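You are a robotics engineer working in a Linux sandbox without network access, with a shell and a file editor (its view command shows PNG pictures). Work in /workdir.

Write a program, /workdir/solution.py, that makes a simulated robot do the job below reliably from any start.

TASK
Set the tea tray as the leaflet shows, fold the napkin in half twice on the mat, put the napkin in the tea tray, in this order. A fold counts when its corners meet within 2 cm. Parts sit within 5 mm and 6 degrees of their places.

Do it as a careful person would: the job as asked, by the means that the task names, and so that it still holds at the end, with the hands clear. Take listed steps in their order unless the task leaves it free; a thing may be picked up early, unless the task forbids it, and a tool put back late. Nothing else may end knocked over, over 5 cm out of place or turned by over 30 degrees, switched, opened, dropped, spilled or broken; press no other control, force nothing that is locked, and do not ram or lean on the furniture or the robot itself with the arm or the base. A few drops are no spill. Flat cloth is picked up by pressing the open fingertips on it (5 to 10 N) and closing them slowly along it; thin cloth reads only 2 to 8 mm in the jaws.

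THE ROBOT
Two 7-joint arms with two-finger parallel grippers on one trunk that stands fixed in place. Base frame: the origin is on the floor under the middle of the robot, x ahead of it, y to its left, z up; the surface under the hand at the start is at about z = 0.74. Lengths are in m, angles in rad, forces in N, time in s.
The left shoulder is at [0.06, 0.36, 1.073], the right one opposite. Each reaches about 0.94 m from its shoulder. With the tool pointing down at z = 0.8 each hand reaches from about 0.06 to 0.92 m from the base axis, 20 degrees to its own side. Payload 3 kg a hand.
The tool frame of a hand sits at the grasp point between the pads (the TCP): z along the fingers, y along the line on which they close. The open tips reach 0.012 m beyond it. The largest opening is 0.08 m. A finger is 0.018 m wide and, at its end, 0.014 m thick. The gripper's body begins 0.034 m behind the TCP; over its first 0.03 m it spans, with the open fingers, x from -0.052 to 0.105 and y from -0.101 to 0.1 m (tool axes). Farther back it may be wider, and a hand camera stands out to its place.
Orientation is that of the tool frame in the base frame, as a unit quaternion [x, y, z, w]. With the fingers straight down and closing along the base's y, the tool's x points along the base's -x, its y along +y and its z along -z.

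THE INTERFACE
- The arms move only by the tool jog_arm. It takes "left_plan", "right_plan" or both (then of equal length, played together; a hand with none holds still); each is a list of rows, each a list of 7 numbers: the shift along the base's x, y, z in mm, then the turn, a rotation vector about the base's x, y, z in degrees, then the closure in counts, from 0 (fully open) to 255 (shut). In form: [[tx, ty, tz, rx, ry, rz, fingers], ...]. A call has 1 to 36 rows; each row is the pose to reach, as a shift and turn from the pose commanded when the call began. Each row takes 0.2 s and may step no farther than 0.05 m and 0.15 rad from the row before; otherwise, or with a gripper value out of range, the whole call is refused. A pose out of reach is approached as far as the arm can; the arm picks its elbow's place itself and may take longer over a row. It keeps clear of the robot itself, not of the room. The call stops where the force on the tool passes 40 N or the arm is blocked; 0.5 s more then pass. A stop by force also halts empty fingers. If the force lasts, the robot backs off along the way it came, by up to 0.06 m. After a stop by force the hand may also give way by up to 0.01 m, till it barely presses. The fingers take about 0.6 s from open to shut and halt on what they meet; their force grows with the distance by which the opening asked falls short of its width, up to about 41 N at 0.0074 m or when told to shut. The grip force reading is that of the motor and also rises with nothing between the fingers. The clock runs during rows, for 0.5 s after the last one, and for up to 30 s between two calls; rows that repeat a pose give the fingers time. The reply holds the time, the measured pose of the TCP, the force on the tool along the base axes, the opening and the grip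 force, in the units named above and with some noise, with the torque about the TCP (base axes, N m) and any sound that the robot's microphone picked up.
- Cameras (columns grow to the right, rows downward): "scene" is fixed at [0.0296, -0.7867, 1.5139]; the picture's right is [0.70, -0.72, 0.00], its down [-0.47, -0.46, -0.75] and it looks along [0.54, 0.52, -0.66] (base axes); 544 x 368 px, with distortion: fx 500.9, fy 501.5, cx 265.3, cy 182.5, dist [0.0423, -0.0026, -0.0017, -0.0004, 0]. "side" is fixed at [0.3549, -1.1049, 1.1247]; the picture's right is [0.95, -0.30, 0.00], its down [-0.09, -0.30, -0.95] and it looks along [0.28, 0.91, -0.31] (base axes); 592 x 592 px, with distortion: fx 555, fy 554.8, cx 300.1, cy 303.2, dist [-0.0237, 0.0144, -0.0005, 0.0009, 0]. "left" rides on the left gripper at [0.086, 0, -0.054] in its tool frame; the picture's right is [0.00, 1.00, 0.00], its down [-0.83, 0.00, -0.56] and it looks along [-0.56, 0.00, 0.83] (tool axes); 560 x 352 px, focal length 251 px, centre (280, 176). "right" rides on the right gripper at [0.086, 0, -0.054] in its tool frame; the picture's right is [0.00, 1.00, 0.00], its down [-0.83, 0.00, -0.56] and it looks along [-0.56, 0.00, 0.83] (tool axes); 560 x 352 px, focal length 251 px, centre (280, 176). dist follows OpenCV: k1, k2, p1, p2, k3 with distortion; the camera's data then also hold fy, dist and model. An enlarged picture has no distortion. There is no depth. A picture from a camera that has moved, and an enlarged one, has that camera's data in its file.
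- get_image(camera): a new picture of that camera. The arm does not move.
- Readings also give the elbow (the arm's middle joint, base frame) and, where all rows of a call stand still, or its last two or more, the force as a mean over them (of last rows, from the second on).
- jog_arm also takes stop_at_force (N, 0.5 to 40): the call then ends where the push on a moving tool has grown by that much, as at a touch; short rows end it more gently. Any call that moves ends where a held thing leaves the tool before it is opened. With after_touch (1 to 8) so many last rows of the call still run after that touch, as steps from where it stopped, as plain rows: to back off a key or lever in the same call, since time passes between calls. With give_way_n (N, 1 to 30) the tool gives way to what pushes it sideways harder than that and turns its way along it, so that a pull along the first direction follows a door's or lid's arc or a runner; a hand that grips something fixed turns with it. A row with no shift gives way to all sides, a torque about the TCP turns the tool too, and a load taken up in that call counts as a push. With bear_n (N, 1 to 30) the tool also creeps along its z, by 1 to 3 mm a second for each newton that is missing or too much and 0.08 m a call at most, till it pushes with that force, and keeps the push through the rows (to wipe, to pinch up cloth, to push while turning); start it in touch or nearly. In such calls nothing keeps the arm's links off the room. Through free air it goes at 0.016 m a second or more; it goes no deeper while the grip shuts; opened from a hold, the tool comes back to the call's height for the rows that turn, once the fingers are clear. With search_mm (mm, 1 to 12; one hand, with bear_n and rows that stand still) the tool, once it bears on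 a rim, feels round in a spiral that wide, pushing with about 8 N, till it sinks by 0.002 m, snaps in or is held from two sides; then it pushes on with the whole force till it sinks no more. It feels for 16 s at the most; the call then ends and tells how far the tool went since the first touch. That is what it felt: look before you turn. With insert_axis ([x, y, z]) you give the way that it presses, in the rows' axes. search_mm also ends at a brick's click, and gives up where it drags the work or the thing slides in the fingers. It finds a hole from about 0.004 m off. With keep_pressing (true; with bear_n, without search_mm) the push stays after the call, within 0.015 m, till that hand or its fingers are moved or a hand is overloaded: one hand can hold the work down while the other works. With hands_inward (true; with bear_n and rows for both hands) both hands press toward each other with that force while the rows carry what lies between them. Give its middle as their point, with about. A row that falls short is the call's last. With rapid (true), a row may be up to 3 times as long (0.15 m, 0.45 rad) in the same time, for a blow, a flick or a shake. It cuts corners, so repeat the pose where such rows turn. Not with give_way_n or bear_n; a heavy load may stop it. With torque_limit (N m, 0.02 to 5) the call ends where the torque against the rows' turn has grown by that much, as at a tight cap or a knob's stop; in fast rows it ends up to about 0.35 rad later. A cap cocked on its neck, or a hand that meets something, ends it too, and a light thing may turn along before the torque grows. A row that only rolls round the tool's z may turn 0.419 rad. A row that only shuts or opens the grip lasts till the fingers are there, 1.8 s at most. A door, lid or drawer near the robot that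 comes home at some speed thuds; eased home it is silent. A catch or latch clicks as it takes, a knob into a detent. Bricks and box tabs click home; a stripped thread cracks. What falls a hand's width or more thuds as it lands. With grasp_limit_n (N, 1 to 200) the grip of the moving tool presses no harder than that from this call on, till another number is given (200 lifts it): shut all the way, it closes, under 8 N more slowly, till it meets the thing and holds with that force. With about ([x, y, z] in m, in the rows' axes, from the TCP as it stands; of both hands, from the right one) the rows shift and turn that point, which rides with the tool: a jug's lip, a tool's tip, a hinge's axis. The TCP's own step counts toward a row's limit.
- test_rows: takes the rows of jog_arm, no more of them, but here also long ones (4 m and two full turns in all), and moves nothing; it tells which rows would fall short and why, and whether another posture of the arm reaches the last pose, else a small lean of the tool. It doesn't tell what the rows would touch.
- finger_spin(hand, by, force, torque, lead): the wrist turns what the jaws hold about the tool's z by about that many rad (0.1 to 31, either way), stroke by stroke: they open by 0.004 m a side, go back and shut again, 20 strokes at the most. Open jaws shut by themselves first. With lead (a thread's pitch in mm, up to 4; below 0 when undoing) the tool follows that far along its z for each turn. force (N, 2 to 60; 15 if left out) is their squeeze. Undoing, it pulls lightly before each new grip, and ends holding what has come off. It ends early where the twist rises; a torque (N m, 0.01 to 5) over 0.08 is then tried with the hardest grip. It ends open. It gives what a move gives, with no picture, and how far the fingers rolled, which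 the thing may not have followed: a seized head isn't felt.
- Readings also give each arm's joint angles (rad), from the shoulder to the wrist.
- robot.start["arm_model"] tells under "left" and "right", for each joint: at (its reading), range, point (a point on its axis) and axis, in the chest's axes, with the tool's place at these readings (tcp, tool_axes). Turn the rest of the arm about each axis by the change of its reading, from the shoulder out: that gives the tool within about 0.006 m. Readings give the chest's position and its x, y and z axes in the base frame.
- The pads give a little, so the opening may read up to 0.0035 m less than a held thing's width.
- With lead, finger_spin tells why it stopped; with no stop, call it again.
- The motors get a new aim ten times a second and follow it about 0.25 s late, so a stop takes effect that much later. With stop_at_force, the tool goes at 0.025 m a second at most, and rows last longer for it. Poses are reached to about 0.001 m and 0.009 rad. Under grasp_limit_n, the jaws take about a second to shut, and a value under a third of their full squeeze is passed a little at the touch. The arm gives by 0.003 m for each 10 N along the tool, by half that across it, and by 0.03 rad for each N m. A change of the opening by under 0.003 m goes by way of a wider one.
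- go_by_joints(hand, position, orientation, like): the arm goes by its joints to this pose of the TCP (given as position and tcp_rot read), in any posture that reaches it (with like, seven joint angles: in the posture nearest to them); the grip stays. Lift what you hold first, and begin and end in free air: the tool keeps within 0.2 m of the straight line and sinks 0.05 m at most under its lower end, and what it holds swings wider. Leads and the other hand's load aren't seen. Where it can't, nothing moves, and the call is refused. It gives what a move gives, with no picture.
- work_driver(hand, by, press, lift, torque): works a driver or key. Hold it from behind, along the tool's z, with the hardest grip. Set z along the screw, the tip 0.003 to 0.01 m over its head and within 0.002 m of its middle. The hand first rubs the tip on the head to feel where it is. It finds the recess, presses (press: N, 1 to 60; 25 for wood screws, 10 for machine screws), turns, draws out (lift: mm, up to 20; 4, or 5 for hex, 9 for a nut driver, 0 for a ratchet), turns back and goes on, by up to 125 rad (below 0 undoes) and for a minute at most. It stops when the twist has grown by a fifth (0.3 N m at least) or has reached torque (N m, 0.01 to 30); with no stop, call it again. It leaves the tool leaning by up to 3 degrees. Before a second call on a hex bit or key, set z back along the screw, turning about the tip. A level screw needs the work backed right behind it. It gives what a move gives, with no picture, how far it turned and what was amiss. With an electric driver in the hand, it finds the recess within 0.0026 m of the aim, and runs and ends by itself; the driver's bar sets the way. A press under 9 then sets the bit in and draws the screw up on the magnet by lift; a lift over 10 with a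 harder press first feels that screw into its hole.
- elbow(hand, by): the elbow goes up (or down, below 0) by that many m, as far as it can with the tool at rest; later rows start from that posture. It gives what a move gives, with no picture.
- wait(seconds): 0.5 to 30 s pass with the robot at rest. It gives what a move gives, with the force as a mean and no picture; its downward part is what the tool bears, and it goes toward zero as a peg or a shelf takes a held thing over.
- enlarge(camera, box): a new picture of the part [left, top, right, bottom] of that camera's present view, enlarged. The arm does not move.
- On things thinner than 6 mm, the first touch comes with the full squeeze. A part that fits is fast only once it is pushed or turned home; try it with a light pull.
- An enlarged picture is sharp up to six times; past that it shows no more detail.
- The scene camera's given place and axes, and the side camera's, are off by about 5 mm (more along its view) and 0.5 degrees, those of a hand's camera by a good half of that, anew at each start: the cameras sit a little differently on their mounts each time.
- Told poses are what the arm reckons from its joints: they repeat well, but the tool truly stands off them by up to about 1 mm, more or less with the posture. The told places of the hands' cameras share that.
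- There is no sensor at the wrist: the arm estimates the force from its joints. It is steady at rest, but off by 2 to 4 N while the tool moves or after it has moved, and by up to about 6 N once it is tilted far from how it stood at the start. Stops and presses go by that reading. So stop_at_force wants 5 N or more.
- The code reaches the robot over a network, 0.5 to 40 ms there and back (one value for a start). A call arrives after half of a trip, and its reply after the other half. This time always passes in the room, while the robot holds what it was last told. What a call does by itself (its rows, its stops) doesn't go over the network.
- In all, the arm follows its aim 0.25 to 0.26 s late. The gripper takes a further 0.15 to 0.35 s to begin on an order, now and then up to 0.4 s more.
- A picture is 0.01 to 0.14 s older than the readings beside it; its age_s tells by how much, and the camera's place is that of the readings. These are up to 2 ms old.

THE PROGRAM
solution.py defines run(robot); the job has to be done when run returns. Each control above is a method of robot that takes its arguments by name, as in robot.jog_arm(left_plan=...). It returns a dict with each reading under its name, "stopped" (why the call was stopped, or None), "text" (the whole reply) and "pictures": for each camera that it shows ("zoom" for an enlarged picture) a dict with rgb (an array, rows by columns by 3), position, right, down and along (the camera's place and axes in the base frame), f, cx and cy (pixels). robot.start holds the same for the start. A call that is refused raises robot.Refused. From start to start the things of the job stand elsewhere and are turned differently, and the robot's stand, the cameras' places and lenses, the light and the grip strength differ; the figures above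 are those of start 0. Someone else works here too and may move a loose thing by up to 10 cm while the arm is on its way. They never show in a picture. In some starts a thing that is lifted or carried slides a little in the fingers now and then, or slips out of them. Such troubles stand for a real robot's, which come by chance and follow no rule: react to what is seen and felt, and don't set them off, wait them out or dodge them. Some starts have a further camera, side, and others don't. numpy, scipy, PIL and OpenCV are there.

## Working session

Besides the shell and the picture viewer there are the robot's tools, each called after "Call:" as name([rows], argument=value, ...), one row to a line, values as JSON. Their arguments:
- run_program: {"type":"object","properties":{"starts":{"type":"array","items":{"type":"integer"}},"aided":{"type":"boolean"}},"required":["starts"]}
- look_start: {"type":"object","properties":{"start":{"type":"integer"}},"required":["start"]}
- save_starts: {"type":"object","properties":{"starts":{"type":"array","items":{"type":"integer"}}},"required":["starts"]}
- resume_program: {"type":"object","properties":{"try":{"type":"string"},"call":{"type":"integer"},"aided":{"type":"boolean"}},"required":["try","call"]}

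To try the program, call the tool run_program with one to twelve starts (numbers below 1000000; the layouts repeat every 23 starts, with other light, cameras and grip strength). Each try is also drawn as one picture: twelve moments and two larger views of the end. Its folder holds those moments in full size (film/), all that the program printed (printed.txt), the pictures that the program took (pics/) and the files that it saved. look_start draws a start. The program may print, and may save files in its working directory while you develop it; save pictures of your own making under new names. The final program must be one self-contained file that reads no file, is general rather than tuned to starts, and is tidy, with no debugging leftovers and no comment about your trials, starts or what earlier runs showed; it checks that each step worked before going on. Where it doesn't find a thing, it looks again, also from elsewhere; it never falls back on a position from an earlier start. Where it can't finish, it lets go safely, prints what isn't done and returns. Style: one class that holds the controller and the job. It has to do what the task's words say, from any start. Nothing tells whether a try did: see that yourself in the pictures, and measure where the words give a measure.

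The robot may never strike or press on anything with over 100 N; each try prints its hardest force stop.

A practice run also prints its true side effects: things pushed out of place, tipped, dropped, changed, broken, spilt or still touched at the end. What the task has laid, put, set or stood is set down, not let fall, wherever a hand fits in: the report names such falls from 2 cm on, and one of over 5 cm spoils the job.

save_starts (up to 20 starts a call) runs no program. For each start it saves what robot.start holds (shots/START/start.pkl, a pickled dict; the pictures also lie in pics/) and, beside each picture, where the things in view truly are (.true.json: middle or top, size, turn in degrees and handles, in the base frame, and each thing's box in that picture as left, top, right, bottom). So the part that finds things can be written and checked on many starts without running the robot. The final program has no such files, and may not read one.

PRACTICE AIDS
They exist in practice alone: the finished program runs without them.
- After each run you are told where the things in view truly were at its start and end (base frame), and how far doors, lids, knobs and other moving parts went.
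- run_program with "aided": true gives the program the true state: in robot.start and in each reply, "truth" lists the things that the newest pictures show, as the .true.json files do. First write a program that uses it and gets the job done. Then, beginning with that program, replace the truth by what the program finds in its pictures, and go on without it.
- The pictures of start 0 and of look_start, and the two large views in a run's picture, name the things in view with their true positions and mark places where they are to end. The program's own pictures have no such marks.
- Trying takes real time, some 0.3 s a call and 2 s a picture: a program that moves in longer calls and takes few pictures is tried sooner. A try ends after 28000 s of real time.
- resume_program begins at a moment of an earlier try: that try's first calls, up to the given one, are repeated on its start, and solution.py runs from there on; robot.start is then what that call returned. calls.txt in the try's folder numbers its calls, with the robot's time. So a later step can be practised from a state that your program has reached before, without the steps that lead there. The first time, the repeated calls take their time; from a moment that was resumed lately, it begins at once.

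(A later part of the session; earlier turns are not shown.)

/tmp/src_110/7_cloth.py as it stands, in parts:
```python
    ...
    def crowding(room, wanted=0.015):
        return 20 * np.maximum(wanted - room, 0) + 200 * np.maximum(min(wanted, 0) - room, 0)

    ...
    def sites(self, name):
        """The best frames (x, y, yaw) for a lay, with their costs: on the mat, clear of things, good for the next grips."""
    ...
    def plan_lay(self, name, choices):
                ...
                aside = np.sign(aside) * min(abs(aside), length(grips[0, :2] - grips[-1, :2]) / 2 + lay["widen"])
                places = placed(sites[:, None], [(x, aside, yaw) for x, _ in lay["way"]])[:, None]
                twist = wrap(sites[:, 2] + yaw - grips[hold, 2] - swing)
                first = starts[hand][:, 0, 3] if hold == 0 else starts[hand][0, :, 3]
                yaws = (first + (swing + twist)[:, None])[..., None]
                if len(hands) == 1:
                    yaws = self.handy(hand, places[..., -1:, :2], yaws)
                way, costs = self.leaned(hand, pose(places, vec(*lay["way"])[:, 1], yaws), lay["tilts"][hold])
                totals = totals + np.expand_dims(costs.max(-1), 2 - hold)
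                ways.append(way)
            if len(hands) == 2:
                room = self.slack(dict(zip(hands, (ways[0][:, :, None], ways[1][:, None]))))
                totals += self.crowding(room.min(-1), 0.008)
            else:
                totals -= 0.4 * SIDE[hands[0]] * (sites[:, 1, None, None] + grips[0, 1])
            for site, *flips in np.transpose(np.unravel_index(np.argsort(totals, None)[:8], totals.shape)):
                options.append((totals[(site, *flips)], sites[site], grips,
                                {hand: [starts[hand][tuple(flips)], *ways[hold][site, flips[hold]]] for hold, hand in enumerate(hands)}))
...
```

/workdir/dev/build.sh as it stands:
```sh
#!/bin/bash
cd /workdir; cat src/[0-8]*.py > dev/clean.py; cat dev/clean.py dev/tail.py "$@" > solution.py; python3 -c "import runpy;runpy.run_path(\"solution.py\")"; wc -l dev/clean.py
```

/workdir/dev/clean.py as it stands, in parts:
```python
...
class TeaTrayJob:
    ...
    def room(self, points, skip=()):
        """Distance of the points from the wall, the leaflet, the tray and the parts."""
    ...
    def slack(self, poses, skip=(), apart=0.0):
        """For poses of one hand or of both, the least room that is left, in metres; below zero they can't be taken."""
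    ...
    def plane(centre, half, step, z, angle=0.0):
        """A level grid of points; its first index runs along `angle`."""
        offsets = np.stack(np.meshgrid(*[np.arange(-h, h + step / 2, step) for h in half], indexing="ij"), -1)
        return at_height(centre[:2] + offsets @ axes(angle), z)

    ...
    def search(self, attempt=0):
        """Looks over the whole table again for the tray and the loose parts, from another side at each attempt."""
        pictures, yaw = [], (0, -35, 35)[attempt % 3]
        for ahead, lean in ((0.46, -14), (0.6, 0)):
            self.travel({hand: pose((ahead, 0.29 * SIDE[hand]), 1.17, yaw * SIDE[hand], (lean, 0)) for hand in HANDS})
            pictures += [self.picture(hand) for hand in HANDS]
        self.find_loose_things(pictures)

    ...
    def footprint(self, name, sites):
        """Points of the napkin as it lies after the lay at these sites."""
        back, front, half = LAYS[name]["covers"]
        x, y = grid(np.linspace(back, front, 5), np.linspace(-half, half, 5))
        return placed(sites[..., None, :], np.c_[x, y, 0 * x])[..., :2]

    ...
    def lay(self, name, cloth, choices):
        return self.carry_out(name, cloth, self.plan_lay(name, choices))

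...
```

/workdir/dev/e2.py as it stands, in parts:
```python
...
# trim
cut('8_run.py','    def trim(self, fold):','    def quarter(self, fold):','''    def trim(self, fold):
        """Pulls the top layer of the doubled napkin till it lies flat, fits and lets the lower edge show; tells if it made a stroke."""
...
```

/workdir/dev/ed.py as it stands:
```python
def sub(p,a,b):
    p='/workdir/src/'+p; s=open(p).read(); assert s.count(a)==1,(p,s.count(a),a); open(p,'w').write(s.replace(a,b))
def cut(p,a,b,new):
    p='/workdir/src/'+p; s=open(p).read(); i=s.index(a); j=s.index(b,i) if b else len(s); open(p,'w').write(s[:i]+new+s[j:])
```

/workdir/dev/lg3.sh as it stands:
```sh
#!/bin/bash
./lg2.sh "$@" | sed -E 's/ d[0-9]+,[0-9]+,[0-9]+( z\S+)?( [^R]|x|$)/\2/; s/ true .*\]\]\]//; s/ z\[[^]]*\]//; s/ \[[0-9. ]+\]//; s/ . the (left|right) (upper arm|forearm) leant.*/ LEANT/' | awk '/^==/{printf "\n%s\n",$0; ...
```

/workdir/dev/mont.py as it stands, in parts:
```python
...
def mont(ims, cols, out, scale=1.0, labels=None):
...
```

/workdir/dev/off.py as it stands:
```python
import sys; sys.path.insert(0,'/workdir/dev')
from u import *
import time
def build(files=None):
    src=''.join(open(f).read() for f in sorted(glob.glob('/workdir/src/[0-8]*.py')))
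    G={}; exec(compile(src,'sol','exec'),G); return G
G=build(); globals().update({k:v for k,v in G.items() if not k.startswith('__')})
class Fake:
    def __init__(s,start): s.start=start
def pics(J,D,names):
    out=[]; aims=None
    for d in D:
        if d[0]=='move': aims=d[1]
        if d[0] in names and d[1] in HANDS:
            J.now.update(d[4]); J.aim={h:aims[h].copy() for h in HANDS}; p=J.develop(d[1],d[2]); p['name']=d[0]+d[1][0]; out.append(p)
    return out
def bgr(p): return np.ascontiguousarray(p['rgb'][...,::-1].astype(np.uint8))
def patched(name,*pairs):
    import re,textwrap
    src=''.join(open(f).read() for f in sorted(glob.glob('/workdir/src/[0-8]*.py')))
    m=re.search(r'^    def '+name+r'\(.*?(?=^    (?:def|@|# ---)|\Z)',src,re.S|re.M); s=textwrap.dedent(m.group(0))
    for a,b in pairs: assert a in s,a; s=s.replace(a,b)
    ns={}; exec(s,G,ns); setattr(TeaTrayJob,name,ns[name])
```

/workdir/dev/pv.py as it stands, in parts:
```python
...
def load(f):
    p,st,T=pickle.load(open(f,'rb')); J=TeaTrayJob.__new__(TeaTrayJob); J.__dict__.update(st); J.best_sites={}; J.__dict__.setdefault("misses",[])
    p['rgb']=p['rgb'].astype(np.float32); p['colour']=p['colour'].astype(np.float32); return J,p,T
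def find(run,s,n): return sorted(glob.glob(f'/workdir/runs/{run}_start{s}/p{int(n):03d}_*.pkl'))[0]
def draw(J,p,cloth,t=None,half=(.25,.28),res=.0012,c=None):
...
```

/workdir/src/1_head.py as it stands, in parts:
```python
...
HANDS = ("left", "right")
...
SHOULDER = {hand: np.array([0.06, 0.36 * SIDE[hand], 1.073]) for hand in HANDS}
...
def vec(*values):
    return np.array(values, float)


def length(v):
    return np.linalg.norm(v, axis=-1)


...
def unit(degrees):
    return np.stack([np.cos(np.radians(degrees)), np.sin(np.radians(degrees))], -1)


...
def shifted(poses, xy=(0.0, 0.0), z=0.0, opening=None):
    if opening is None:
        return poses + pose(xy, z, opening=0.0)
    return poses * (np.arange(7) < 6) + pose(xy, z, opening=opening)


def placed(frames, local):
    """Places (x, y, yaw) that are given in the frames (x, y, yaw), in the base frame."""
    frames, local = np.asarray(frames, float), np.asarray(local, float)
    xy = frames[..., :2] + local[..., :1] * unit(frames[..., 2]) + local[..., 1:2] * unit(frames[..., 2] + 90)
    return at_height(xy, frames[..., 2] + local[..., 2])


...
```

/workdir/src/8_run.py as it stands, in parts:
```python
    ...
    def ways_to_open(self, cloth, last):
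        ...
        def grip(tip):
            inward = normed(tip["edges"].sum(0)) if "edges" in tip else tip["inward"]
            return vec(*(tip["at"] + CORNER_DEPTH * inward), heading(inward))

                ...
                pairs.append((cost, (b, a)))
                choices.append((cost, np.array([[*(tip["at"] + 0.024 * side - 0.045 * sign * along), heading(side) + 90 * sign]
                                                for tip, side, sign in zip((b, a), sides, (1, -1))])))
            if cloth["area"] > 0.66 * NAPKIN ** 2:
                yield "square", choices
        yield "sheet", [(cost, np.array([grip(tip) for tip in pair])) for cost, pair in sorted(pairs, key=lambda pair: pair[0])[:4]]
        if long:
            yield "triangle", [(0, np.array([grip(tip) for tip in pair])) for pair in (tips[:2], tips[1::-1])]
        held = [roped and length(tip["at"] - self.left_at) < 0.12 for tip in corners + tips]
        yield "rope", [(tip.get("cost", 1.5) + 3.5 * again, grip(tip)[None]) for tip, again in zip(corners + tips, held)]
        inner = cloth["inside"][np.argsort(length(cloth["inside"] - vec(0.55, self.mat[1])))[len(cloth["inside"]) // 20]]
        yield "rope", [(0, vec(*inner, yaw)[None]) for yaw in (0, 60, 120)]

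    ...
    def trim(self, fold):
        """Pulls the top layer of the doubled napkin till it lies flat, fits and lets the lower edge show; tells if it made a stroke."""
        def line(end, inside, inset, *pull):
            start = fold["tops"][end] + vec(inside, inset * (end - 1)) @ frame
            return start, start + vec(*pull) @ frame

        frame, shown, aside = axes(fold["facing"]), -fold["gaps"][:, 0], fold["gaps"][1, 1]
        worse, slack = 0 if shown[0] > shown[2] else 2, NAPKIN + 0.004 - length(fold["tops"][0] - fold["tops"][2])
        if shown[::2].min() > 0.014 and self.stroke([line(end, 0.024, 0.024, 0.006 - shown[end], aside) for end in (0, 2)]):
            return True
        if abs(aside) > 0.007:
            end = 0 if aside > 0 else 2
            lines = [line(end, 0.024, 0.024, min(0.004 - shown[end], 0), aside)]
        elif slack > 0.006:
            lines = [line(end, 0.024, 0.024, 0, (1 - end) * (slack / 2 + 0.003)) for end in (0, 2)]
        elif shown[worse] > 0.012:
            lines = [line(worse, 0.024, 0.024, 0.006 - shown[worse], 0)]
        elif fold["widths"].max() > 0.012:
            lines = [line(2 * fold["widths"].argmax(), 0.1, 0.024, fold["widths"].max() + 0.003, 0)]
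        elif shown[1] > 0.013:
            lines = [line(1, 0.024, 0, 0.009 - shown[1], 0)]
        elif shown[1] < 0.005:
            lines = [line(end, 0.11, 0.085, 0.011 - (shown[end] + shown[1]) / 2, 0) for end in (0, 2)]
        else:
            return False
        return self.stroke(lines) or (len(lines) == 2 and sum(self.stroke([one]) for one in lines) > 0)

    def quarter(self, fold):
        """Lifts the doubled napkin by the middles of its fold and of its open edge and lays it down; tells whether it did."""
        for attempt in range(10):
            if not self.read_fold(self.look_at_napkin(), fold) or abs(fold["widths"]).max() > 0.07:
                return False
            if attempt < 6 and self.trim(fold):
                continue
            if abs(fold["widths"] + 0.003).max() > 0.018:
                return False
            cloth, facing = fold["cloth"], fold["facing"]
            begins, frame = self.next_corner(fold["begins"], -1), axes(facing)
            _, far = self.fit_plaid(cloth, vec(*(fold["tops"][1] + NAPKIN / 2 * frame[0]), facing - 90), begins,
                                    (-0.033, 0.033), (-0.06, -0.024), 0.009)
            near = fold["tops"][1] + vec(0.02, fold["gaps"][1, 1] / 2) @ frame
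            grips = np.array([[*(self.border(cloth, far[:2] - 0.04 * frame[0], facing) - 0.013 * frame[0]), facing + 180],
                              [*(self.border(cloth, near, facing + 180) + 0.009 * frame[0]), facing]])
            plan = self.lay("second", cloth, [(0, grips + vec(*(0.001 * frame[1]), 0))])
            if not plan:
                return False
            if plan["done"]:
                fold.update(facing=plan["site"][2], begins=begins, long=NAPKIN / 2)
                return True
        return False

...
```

Call:
resume_program(try="109_start46", call=259, aided=true)

```text
start 46: the program ran to its end; ended at 653 s after 78 calls; force stops 0; side effects: none; picture: runs/112_start46/film.png
truly, at the start (base frame, m): tea tray middle [0.597, -0.429, 0.751], turned 28.0 degrees; tea caddy middle [0.768, 0.355, 0.776], turned -107.0 degrees; sugar tin middle [0.587, 0.372, 0.767], turned 173.0 degrees; milk powder tin middle [0.488, 0.379, 0.765], turned 177.0 degrees; enamel cup middle [0.672, 0.409, 0.771], turned 69.0 degrees; napkin middle [0.58, 0.03, 0.762], its own corners [[0.534, 0.124, 0.744], [0.552, 0.016, 0.744], [0.627, 0.014, 0.773], [0.614, 0.112, 0.747]], 24% lying open; mat top [0.57, 0.045, 0.743], turned -90.0 degrees; tea tray top [0.564, -0.446, 0.746], turned 28.0 degrees; tea tray leaflet middle [0.925, -0.056, 0.873], turned -87.0 degrees
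truly, at the end (base frame, m): tea tray middle [0.597, -0.429, 0.751], turned 28.0 degrees; tea caddy middle [0.646, -0.292, 0.782], turned -108.0 degrees; sugar tin middle [0.676, -0.351, 0.773], turned 173.0 degrees; milk powder tin middle [0.706, -0.405, 0.771], turned -145.0 degrees; enamel cup middle [0.736, -0.465, 0.777], turned 107.0 degrees; napkin middle [0.567, 0.033, 0.745], its own corners [[0.427, 0.149, 0.744], [0.751, 0.064, 0.744], [0.742, 0.061, 0.745], [0.423, 0.139, 0.745]], 50% lying open; mat top [0.57, 0.045, 0.743], turned -90.0 degrees; tea tray top [0.564, -0.446, 0.746], turned 28.0 degrees
```

```bash
cd /workdir/dev; grep -E "^AT|READ|regrip|stroke \[|PLAN|Error| g[0-9]" ../runs/112_start46/log.txt | cut -c1-220
```

```text
           READ [[-4, 3], [-5, 1], [0, -3]] w [-2, 5] [0.98 0.98]  true [[[-6, 3], [-1, -5]], [[0, -5], [0, 1]]]
           PLAN second cost 0.12 site [0.5563, -0.0649, 194.7834] r [ 0.55  -0.033] 75>105 t4 L12 l [0.59  0.105] -105>-75 t16 L16
                . r[0.5481, -0.0301, 0.7572] F[-2.0, -2.4, -0.6] w0.0437 g0.1 touch
                . l[0.5892, 0.1053, 0.7595] F[0.5, 0.2, 1.7] w0.0441 g0.2 touch
                . l[0.5903, 0.106, 0.7589] F[2.0, -0.7, 6.2] w0.0019 g36.9 r[0.5485, -0.0289, 0.7572] F[-2.7, 0.7, 5.5] w0.0015 g37.2 
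 518.6 #269       regrip [left] 
                  . l[0.588, 0.0968, 0.7602] F[1.0, 0.6, 2.1] w0.0019 g37.4 
                . l[0.5897, 0.1053, 0.7592] F[2.0, 0.0, 3.2] w0.0483 g0.0 touch
                . l[0.5901, 0.1055, 0.7588] F[-0.6, 0.1, 9.0] w0.0019 g36.3 
 547.6 #281       regrip [left] 
                  . l[0.5879, 0.0965, 0.7591] F[0.2, 0.3, 1.8] w0.0023 g37.4 
                . l[0.5896, 0.1059, 0.7595] F[-0.2, 0.5, 1.5] w0.0486 g0.4 touch
                . l[0.591, 0.106, 0.7588] F[0.0, 0.8, 10.0] w0.0023 g37.3 
 571.3 #293       regrip [left] 
                  . l[0.587, 0.098, 0.7593] F[0.5, -1.1, 0.8] w0.0023 g36.5 
           READ [[-1, 21], [0, 2], [0, -19]] w [6, 7] [0.97 0.98]  true [[[10, 24], [1, -4]], [[10, -21], [1, 3]]]
 597.8 #305     stroke [[[[0.7005, 0.0632], [0.725, 0.0566]], [[0.4667, 0.1232], [0.4423, 0.1298]]]] 
                . r[0.7013, 0.0704, 0.7585] F[-2.1, -1.0, -2.5] w0.0 g28.9 touch
                . l[0.4637, 0.1177, 0.7591] F[0.8, 0.2, 2.1] w0.0 g26.9 touch
                . l[0.439, 0.1243, 0.7584] F[3.3, -0.8, 4.2] w0.0 g26.8 r[0.7251, 0.0655, 0.7586] F[-7.5, 0.6, 6.3] w0.0 g29.2 
           READ [[-1, 0], [0, 1], [0, 1]] w [1, 3] [0.98 0.99]  true [[[9, 0], [0, -3]], [[8, 4], [-2, 2]]]
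 612.4 #313     stroke [[[[0.6427, -0.0111], [0.64, -0.0214]], [[0.4788, 0.0289], [0.4759, 0.0182]]]] 
 612.4 #313     stroke [[[[0.6427, -0.0111], [0.64, -0.0214]]]] 
                . r[0.6425, -0.0117, 0.7569] F[-3.2, -1.9, -0.7] w0.0 g28.5 touch
                . r[0.6403, -0.0197, 0.7567] F[-3.2, 2.0, 6.4] w0.0 g28.7 
 622.9 #318     stroke [[[[0.4788, 0.0289], [0.4759, 0.0182]]]] 
                . l[0.4783, 0.0292, 0.7571] F[-0.2, -0.9, 2.9] w0.0 g28.4 touch
                . l[0.4756, 0.0187, 0.7568] F[0.3, 1.9, 4.9] w0.0 g28.7 
           READ [[0, 2], [0, 2], [-2, 1]] w [4, -7] [0.98 0.99]  true [[[3, 1], [1, -4]], [[-4, 4], [-1, 2]]]
 633.2 #325     stroke [[[[0.6399, -0.0176], [0.6371, -0.0282]], [[0.4761, 0.0181], [0.4736, 0.0088]]]] 
 633.2 #325     stroke [[[[0.6399, -0.0176], [0.6371, -0.0282]]]] 
                . r[0.6404, -0.0169, 0.757] F[-2.7, 0.2, -0.5] w0.0 g28.8 touch
                . r[0.6383, -0.0264, 0.7567] F[-1.4, 4.2, 4.1] w0.0 g29.0 
 643.2 #330     stroke [[[[0.4761, 0.0181], [0.4736, 0.0088]]]] 
                . l[0.4768, 0.0183, 0.7569] F[-1.4, 0.6, 1.6] w0.0 g28.9 touch
                . l[0.4747, 0.0095, 0.7566] F[-0.4, 2.9, 6.0] w0.0 g28.8 
           READ [[-5, 1], [-8, 2], [-12, 1]] w [-10, -21] [0.98 0.99]  true [[[-6, 3], [0, -4]], [[-13, 4], [-2, 3]]]
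```

```bash
cd /workdir/dev; cat > e4.py <<'EOF'
from ed import *
sub('8_run.py','NAPKIN + 0.004 - length(fold["tops"][0] - fold["tops"][2])','NAPKIN + 0.007 - length(fold["tops"][0] - fold["tops"][2])')
sub('8_run.py','(1 - end) * (slack / 2 + 0.003))','(1 - end) * (slack / 2 + 0.002))')
sub('8_run.py','''            if abs(fold["widths"] + 0.003).max() > 0.018:''','''            if max(fold["widths"].max(), -fold["gaps"][:, 0].min()) > 0.018:''')
sub('8_run.py','''        for attempt in range(10):
            if not self.read_fold''','''        for attempt in range(14):
            if not self.read_fold''')
sub('8_run.py','if attempt < 6 and self.trim(fold):','if attempt % 7 < 6 and self.trim(fold):')
sub('7_cloth.py','''                totals = totals + np.expand_dims(costs.max(-1), 2 - hold)
''','''                if lay["leave"]:
                    left_at = shifted(way[..., -1, :], lay["leave"] * unit(sites[:, None, 2]), opening=46)
                    costs[..., -1] += self.crowding(self.slack({hand: left_at}), 0.004)
                totals = totals + np.expand_dims(costs.max(-1), 2 - hold)
''')
EOF
python3 e4.py; ./lg3.sh 109 59 63 48 50 | cut -c1-2300
```

```text
== 59
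 halve|250 .30 (- - - .95) rope:-0.4|302 .48 (.66 .90 - -) triangle:0.0|340 .48 (- - .64 -) S|353 .57 (- - - -) sheet:3.6 -> pinch False|415 .57 (- .95 - -)x sheet:1.3 LEANT|456 .76 (.84 - .66 .69)xxxx S|470 .93 (.98 .91 .88 .60) unhookxxxx S|489 .87 (.96 .93 .72 -)xxx S|507 .84 (.98 .95 .67 .52) NOPLAN square 4 sheet:3.3|577 .38 (- .53 - -) rope:1.3|612 .46 (- .95 .77 -) sheet:1.8 LEANT|687 .42 (- .84 - .68) rope:0.1 -> pinch False|753 .45 (- .86 - -) rope:1.3|784 .32 (.68 - .69 -) rope:0.5|819 .38 (.90 .82 - -) NOPLAN sheet 1 rope:-0.1|855 .38 (- .62 .73 -) rope:0.5|898 .46 (.88 - - -) rope:0.0|937 .34 (.93 - .58 -) rope:-0.2|970 - (- .72 - -) triangle:0.0|1011 .69 (.63 .95 .81 -) square:3.3|1051 .61 (.66 .94 .85 .56) sheet:0.4 Fr|1087 .84 (- - .70 .60)xxxx S|1104 .89 (.82 .65 .85 .79)xxxx S|1121 .99 (.97 .83 .90 .92)xxx S|1136 1.02 (.97 .82 .94 .94) NOPLAN first 8 recentrexxxxxx S|1159 1.00 (.95 .81 .89 .85)xxx S|1174 1.02 (.97 .85 .94 .89) NOPLAN first 8 recentrex S|1193 .87 (.96 .84 .60 .79) NOPLAN square 4 sheet:6.0|1235 .70 (.58 .74 - -)x S|1256 .84 (.54 .85 - -)xxx S|1275 .92 (.63 .88 - .91)xxx S|1293 .91 (.91 .88 - .93) unhookxx S||
== 63
 halve|220 .28 (- - .93 .59) rope:-0.3|265 .28 (- - - -) rope:1.3|301 .22 (- - .70 -) rope:1.3|345 .33 (- .61 .56 -) triangle:0.0|393 .24 (- .68 - -) rope:1.2|429 .32 (.65 - - -) rope:1.3|465 .46 (- - .61 -) triangle:0.0|536 .47 (- - .91 -) S|551 .45 (- - .84 -) rope:0.0|586 .36 (.66 .73 - -) NOPLAN sheet 1 triangle:0.0|618 .49 (- - .85 -) S|637 .56 (- .61 .92 -) sheet:0.8|719 .70 (- .76 .86 -) S|743 .83 (- .81 .92 .64) S|763 .90 (- .89 .93 .77) unhookx S|775 .94 (- .89 .93 .95) unhook S|791 .92 (- .76 .93 .94) square:0.6 Fr|831 .95 (.80 .57 - .96)xxx S|847 1.00 (.83 .79 - .96) unhook S|857 1.00 (.77 .75 - .95) unhook S|870 .96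 (.67 .78 .74 .92) S|892 1.02 (.94 .88 .96 .97) first:1.7|935 .51 d12,20,335 [1,0;1,-2;3,-1] w [5,-6] S|947 .51 d13,20,334 [2,3;0,2;2,-1] w [8,8] S|960 .50 d14,20,333 [1,9;-9,8;2,-1] w [13,9] S|973 .50 d10,20,334 [1,3;-7,2;2,-2] w [10,10] S|985 .50 d9,10,335 [1,2;-7,0;-2,-2] w [7,-8] second:0.1|1066 .31 d29,57,193 none reopen|1068 .30 d29,57,193 none halve|1069 .30 (.76 - .96 .54) rope:-0.4|1102 .37 (.68 - .85 -) sheet:0.9|1151 .66 (.94 - .82 -) sheet:1.6 Fr LEANT|1201 .69 (- .79 .79 -) square:4.2|1275 .77 (.74 - .94 .65) S|1299 .72 (.77 - .90 .85)xxxxx S||
== 48
 halve|264 .30 (- - - -) rope:0.1|309 .31 (- .73 - -) rope:0.5|352 .37 (- .80 .88 -) sheet:0.8|404 .50 (- .52 - .97) rope:-0.3|479 .57 (- .77 .54 -) sheet:2.9 Fl Fl Fl LEANT|524 .20 (- .76 - -) NOPLAN rope 4 rope:0.3|573 .32 (- - - -) rope:0.2|603 - (.70 .97 - -) NOPLAN sheet 1 rope:-0-|636 .32 (.62 - - -) triangle:0.0|673 .51 (- - .79 -) S|685 .66 (.61 .80 - .71) square:2.2 Fr|737 .44 (- - .80 .63) rope:0.2|772 .31 (- - - -) triangle:0.0|811 .48 (- .51 - .64) S|824 .55 (.75 - .91 .75) sheet:0.9|879 .77 (.87 .70 .76 .65)x S|898 .85 (.93 - .96 -) S|921 .87 (.95 - .95 -) S|935 .87 (.91 - .88 .56) S|955 .82 (.93 - .76 .89) square:0.6|991 .87 (.84 .63 .98 .86) S|1012 .96 (.91 .75 .96 .91) S|1036 .99 (.94 .77 .95 .93) unhook S|1052 .97 (.87 .61 .97 .90) unhook S|1066 1.03 (.91 .77 .98 .94) first:1.2|1112 .52 d11,19,336 [0,0;2,1;1,1] w [3,11] S|1125 .52 d10,12,340 [1,0;1,1;1,1] w [2,0] S|1141 .52 d9,16,337 [0,3;-2,4;0,1] w [10,2] S|1156 .51 d10,20,336 [-1,10;-12,9;1,-1] w [3,2] S|1168 .52 d9,15,336 [-3,2;-8,1;0,-1] w [-3,4] second:0.1|1211 .28 [-2,2;-8,-8;-18,-10] w [21,3] est23 T[[15,-9;3,9;-19,-1;-9,8] S|1222 .28 [0,1;-1,2;-7,1] w [26,30] est37 T[[32,-3;6,9;-6,5;5,14] S|1232 .28 [-4,4;-11,4;-19,0] w [20,0] est19 T[[9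,1;3,9;-18,5;-17,18] S|1242 .28 [-1,3;-7,4;-12,1] w [25,25] est38 T[[28,1;6,9;-11,6;-2,19] drag:0.1|1267 .28 [-1,3;-6,1;-13,-1] w [14,11] est24 T[[16,-6;4,7;-12,4;-9,12] S|1280 .28 [-1,3;-3,3;-6,0] w [22,29] est36 T[[27,-7;5,8;-6,2;1,11] reopen|1283 .28 [0,2;-1,2;-4,0] w [23,31] est35 T[[29,-4;7,10;-4,5;3,14] S|1298 .31 (.61 .83 .62 .56) rope:-0.2 halve||
== 50
 halve|194 .32 (- .97 - .70) sheet:0.7 -> pinch False|267 .31 (- - - .95) rope:1.3|306 .21 (.62 .83 .63 -) rope:0.1|349 .28 (- - .88 -) rope:-0.2|404 .28 (.57 .53 .53 -) rope:1.3|444 .35 (- - .69 .57) rope:0.7|484 .30 (- .70 - -) rope:0.6|530 .47 (- .97 - .56) triangle:0.0|565 .42 (.68 .76 - -) rope:0-|603 .34 (- - - -) triangle:0.0|641 .51 (.72 .97 - -) S|657 .72 (- .75 .97 .83) Fl Fl S|677 .68 (- .91 .87 .82) square:0.4|725 .96 (- .51 - .90) S|745 1.01 (- .53 .84 .91) unhookxxx S|763 1.00 (- .81 .96 .85) unhookx S|778 1.00 (- .80 .94 .87) S|796 1.01 (.93 .84 .96 .88) first:1.0|840 .52 d5,11,334 [3,2;1,-1;0,-3] w [2,3] S|853 .51 d11,19,334 [2,2;-5,-3;-1,-5] w [5,1] S|864 .51 d13,22,334 [0,2;-9,-5;-3,-7] w [0,-3] second:-0.0|915 .27 [2,9;-5,12;-16,3] w [11,-4] est20 T[[1,1;18,29;-16,10;-18,18] S|925 .27 [-1,6;-4,8;-13,1] w [13,11] est27 T[[0,2;31,29;-5,11;-15,20] S|935 .27 [1,5;-2,7;-3,2] w [12,23] est28 T[[1,1;40,28;4,9;-9,19] S|945 .28 [1,8;-4,10;-16,2] w [17,0] est22 T[[0,2;23,31;-13,13;-20,20] drag:0.1|973 .27 [1,3;-12,5;-17,2] w [9,0] est19 T[[0,2;20,23;-14,5;-19,15] S|987 .27 [1,4;-5,4;-4,1] w [5,13] est19 T[[0,2;33,21;-1,2;-11,14] reopen|989 .27 [1,3;-5,3;-4,1] w [7,12] est17 T[[1,3;34,22;0,3;-11,15] S|1005 .29 (- - .91 -) rope:-0.1 halve|1037 .37 (.93 .93 - -) triangle:0.0|1082 .46 (- - .56 -) S|1095 .59 (.61 - - .70) sheet:2.1|1181 .38 (- - - -) rope:1-|1218 .33 (- - - -) rope:1.3|1260 .37 (- - - -) rope:1.3|1298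 .32 (- - - -) rope:1.3||
```

```bash
cd /workdir/dev; cat > q8.py <<'EOF'
from pv import *
import re
ims=[];lab=[];st=[]
for d in sorted(glob.glob('/workdir/runs/109_*')):
    s=d.split('start')[1]; last=None; prev=None; cost=None
    for l in open(d+'/log.txt'):
        m=re.search(r' lay \[(\w+),',l)
        if m: name=m[1]
        m=re.search(r'PLAN rope cost (\S+)',l)
        if m: cost=float(m[1])
        m=re.search(r' w(\S+) g',l)
        if m and 'touch' not in l: w=float(m[1])
        if '-> lay <plan True>' in l: last=name
        m=re.search(r'LOOK p(\d+) area (\S+).*\[(\d+) (\d+)\]',l)
        if m:
            span=max(int(m[3]),int(m[4]))
            if last=='rope': st.append((cost<1,span,round(w*1000,1)))
            if last=='rope' and cost<1 and span<375 and len(ims)<24:
                for n in (prev,m[1]):
                    J,p,T=load(find(109,s,n)); im,Q=draw(J,p,None,T['napkin'],(.21,.21),.0017,vec(*T['napkin']['centre'][:2])); ims.append(im); lab.append(f'{s} p{n} {span} w{w*1000:.1f}')
            last=None; prev=m[1]
for k in (True,False): print(k,sorted((b,c) for a,b,c in st if a==k))
mont(ims,6,'/workdir/dev/a.png',1.0,lab)
EOF
python3 q8.py
```

```text
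True [(285, 1.5), (292, 3.3), (309, 1.9), (320, 7.2), (321, 2.0), (345, 1.5), (351, 1.8), (352, 1.7), (355, 2.3), (362, 1.5), (363, 3.0), (374, 1.5), (376, 1.8), (378, 2.8), (384, 1.6), (385, 6.1), (387, 1.7), (387, 1.9), (392, 1.8), (392, 1.9), (392, 3.2), (392, 3.2), (397, 1.7), (401, 1.5), (408, 1.5), (412, 2.0), (413, 1.8), (414, 1.4), (415, 2.3), (418, 1.8), (422, 2.0), (426, 2.0), (427, 1.9), (427, 1.9), (429, 2.1), (430, 1.9), (430, 2.0), (438, 2.0), (444, 1.8), (456, 1.9), (456, 1.9)]
False [(186, 6.7), (233, 6.1), (243, 1.9), (258, 3.9), (294, 5.6), (298, 1.9), (317, 1.9), (317, 2.2), (322, 3.8), (324, 2.5), (350, 2.2), (351, 2.7), (355, 1.9), (381, 3.0), (389, 2.1), (392, 1.9), (393, 2.2)]
```

View /workdir/dev/a.png

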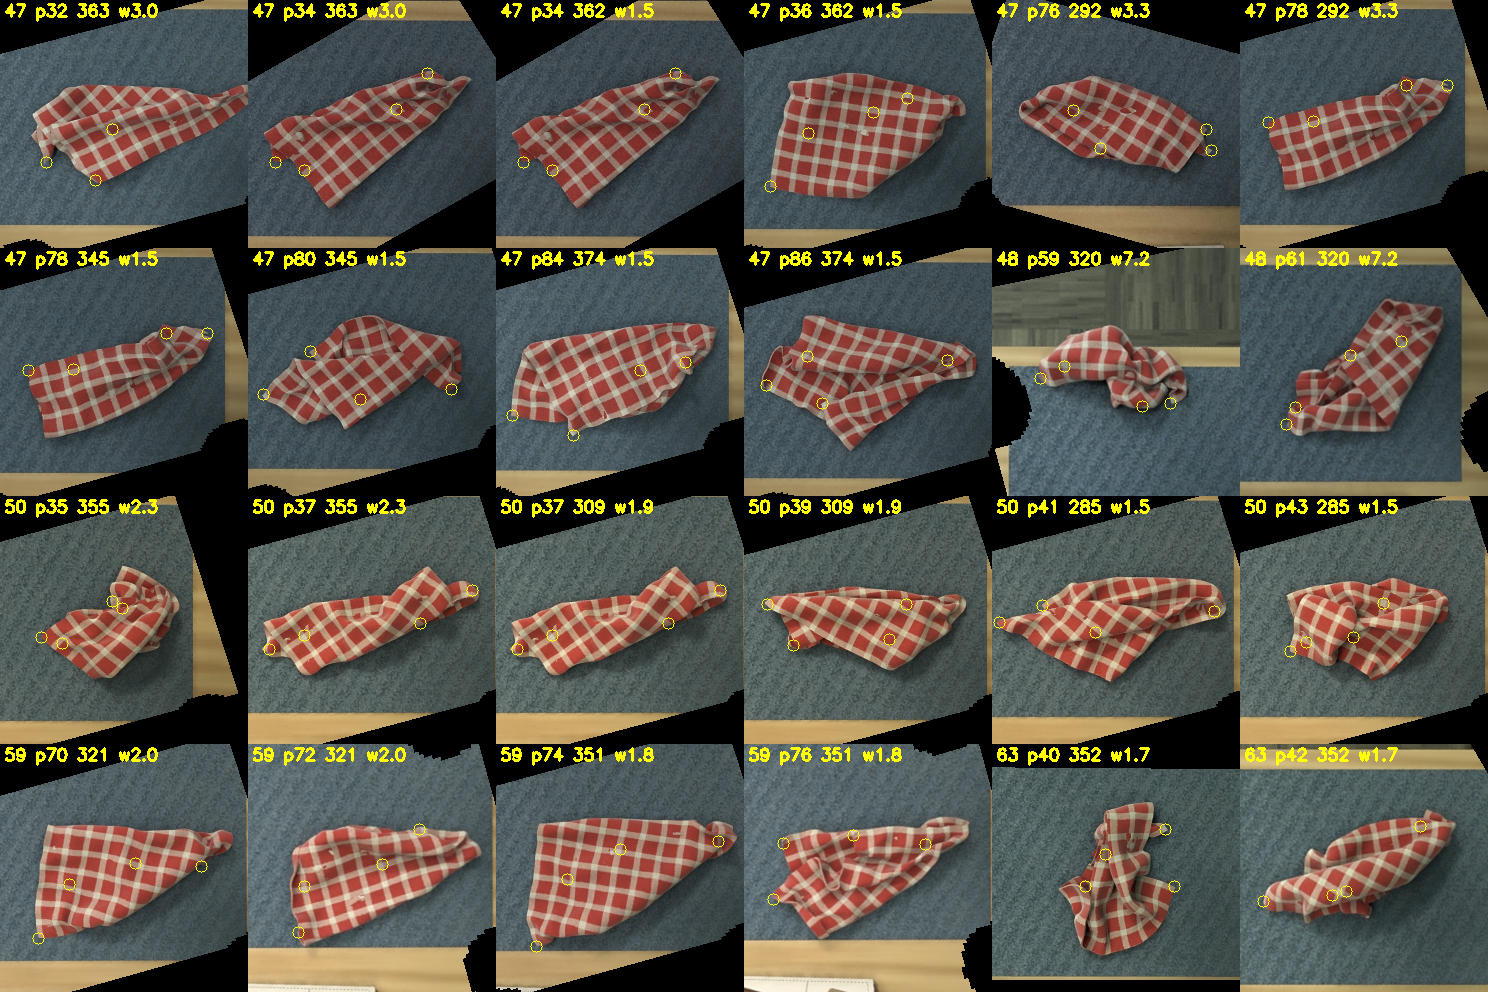

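```bash
cd /workdir/dev; cat > e5.py <<'EOF'
from ed import *
cut('8_run.py','        held = [roped and length(tip["at"] - self.left_at)','        inner = cloth["inside"][np.argsort','''        costs = vec(*(tip.get("cost", 1.5) for tip in corners + tips))
        if roped:
            hung = length(np.array([tip["at"] for tip in corners + tips]) - self.left_at)
            costs = 0.3 * costs + np.minimum(25 * (hung.max() - hung), 3.5)
        yield "rope", [(cost, grip(tip)[None]) for cost, tip in zip(costs, corners + tips)]
''')
EOF
python3 e5.py; cd ..; dev/build.sh; cd dev; grep -E "LOOK|NOPLAN|PLAN (sheet|square|first)" ../runs/109_start59/log.txt | sed -n '/^1051/,/^1235/p' | cut -c1-170; cat > q9.py <<'EOF'
from pv import *
ims=[];lab=[]
for a in sys.argv[1:]:
    run,s,n=a.split(':'); J,p,T=load(find(run,s,n)); im,Q=draw(J,p,None,T['napkin'],(.42,.5),.002,vec(.6,J.mat[1]))
    P=J.plane(vec(.6,J.mat[1]),(.42,.5),.002,.76)[::-1,::-1]; im[J.room(P)<0]=(255,0,255)
    o=placed(J.mat,[(x*J.mat_half[0],y*J.mat_half[1],0) for x,y in((1,1),(1,-1),(-1,-1),(-1,1))]); cv2.polylines(im,[np.array([Q(q) for q in o])],True,(255,255,0),1)
    for nm,c in(('sheet',(0,255,0)),('square',(0,255,255))):
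        for site in J.sites(nm)[0][:2]:
            f=J.footprint(nm,site); cv2.polylines(im,[np.array([Q(q) for q in f[[0,4,24,20]]])],True,c,1)
    for h in HANDS:
        for r in(.44,.785): cv2.circle(im,Q(SHOULDER[h][:2]),int(r/.002),(255,255,255),1)
    print(a,J.mat,J.leaflet,J.wall,J.table.ravel(),J.tray); ims.append(im); lab.append(a)
mont(ims,3,'/workdir/dev/a.png',1.0,lab)
EOF
```

```text
2021 dev/clean.py
1051.0 #452   LOOK p84 area 0.61 0.66 0.94 0.85 0.56 [337 194 318 202] [362 402]
           PLAN sheet cost 0.46 site [0.5842, -0.0555, 180.2132] r [ 0.708 -0.159] 37>45 t0 L44 l [0.707 0.08 ] -51>-45 t0 L44
1087.7 #467   LOOK p87 area 0.84 0.40 0.40 0.70 0.60 [284 303 318 307] [405 450]
1104.7 #476   LOOK p89 area 0.89 0.82 0.65 0.85 0.79 [334 280 314 331] [460 429]
1121.2 #485   LOOK p91 area 0.99 0.97 0.83 0.90 0.92 [337 326 316 334] [456 472]
1136.3 #494   LOOK p92 area 1.02 0.97 0.82 0.94 0.94 [336 331 327 333] [471 468]
           NOPLAN second 1
           NOPLAN second 1
           NOPLAN second 1
           NOPLAN second 1
           NOPLAN second 1
           NOPLAN second 1
           NOPLAN second 1
           NOPLAN second 1
           NOPLAN second 1
           NOPLAN second 1
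           NOPLAN second 1
           NOPLAN second 1
           NOPLAN second 1
           NOPLAN second 1
           NOPLAN second 1
           NOPLAN second 1
           NOPLAN first 8
1159.8 #503   LOOK p94 area 1.00 0.95 0.81 0.89 0.85 [337 330 317 335] [459 474]
1174.9 #512   LOOK p95 area 1.02 0.97 0.85 0.94 0.89 [336 332 331 335] [473 471]
           NOPLAN first 8
1193.7 #523   LOOK p98 area 0.87 0.96 0.84 0.60 0.79 [314 334 327 266] [396 476]
           NOPLAN square 4
           PLAN sheet cost 6.03 site [0.6041, -0.0255, 180.2132] r [ 0.563 -0.18 ] 41>45 t-24 L44 l [0.575 0.065] -48>-45 t-12 L44
1235.6 #539   LOOK p101 area 0.70 0.58 0.74 0.40 0.40 [302 275 253 274] [379 401]
```

```bash
cd /workdir/dev; python3 q9.py 109:59:92 109:59:95 109:63:60
```

```text
109:59:92 [ 0.782  -0.1448  0.2132] [ 0.5362  0.0167 -1.5     0.2101] -0.6449999999999998 [ 0.302 -0.62   1.006  0.572] [  0.7644   0.3387 201.225 ]
109:59:95 [ 0.782  -0.1448  0.2132] [ 0.5362  0.0167 -1.5     0.2101] -0.6449999999999998 [ 0.302 -0.62   1.006  0.572] [  0.7644   0.3387 201.225 ]
109:63:60 [ 0.7286 -0.1451 -0.067 ] [ 0.4902 -0.0839 -7.      0.2101] -0.6529999999999998 [ 0.266 -0.628  0.95   0.568] [  0.7029   0.3123 350.75  ]
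```

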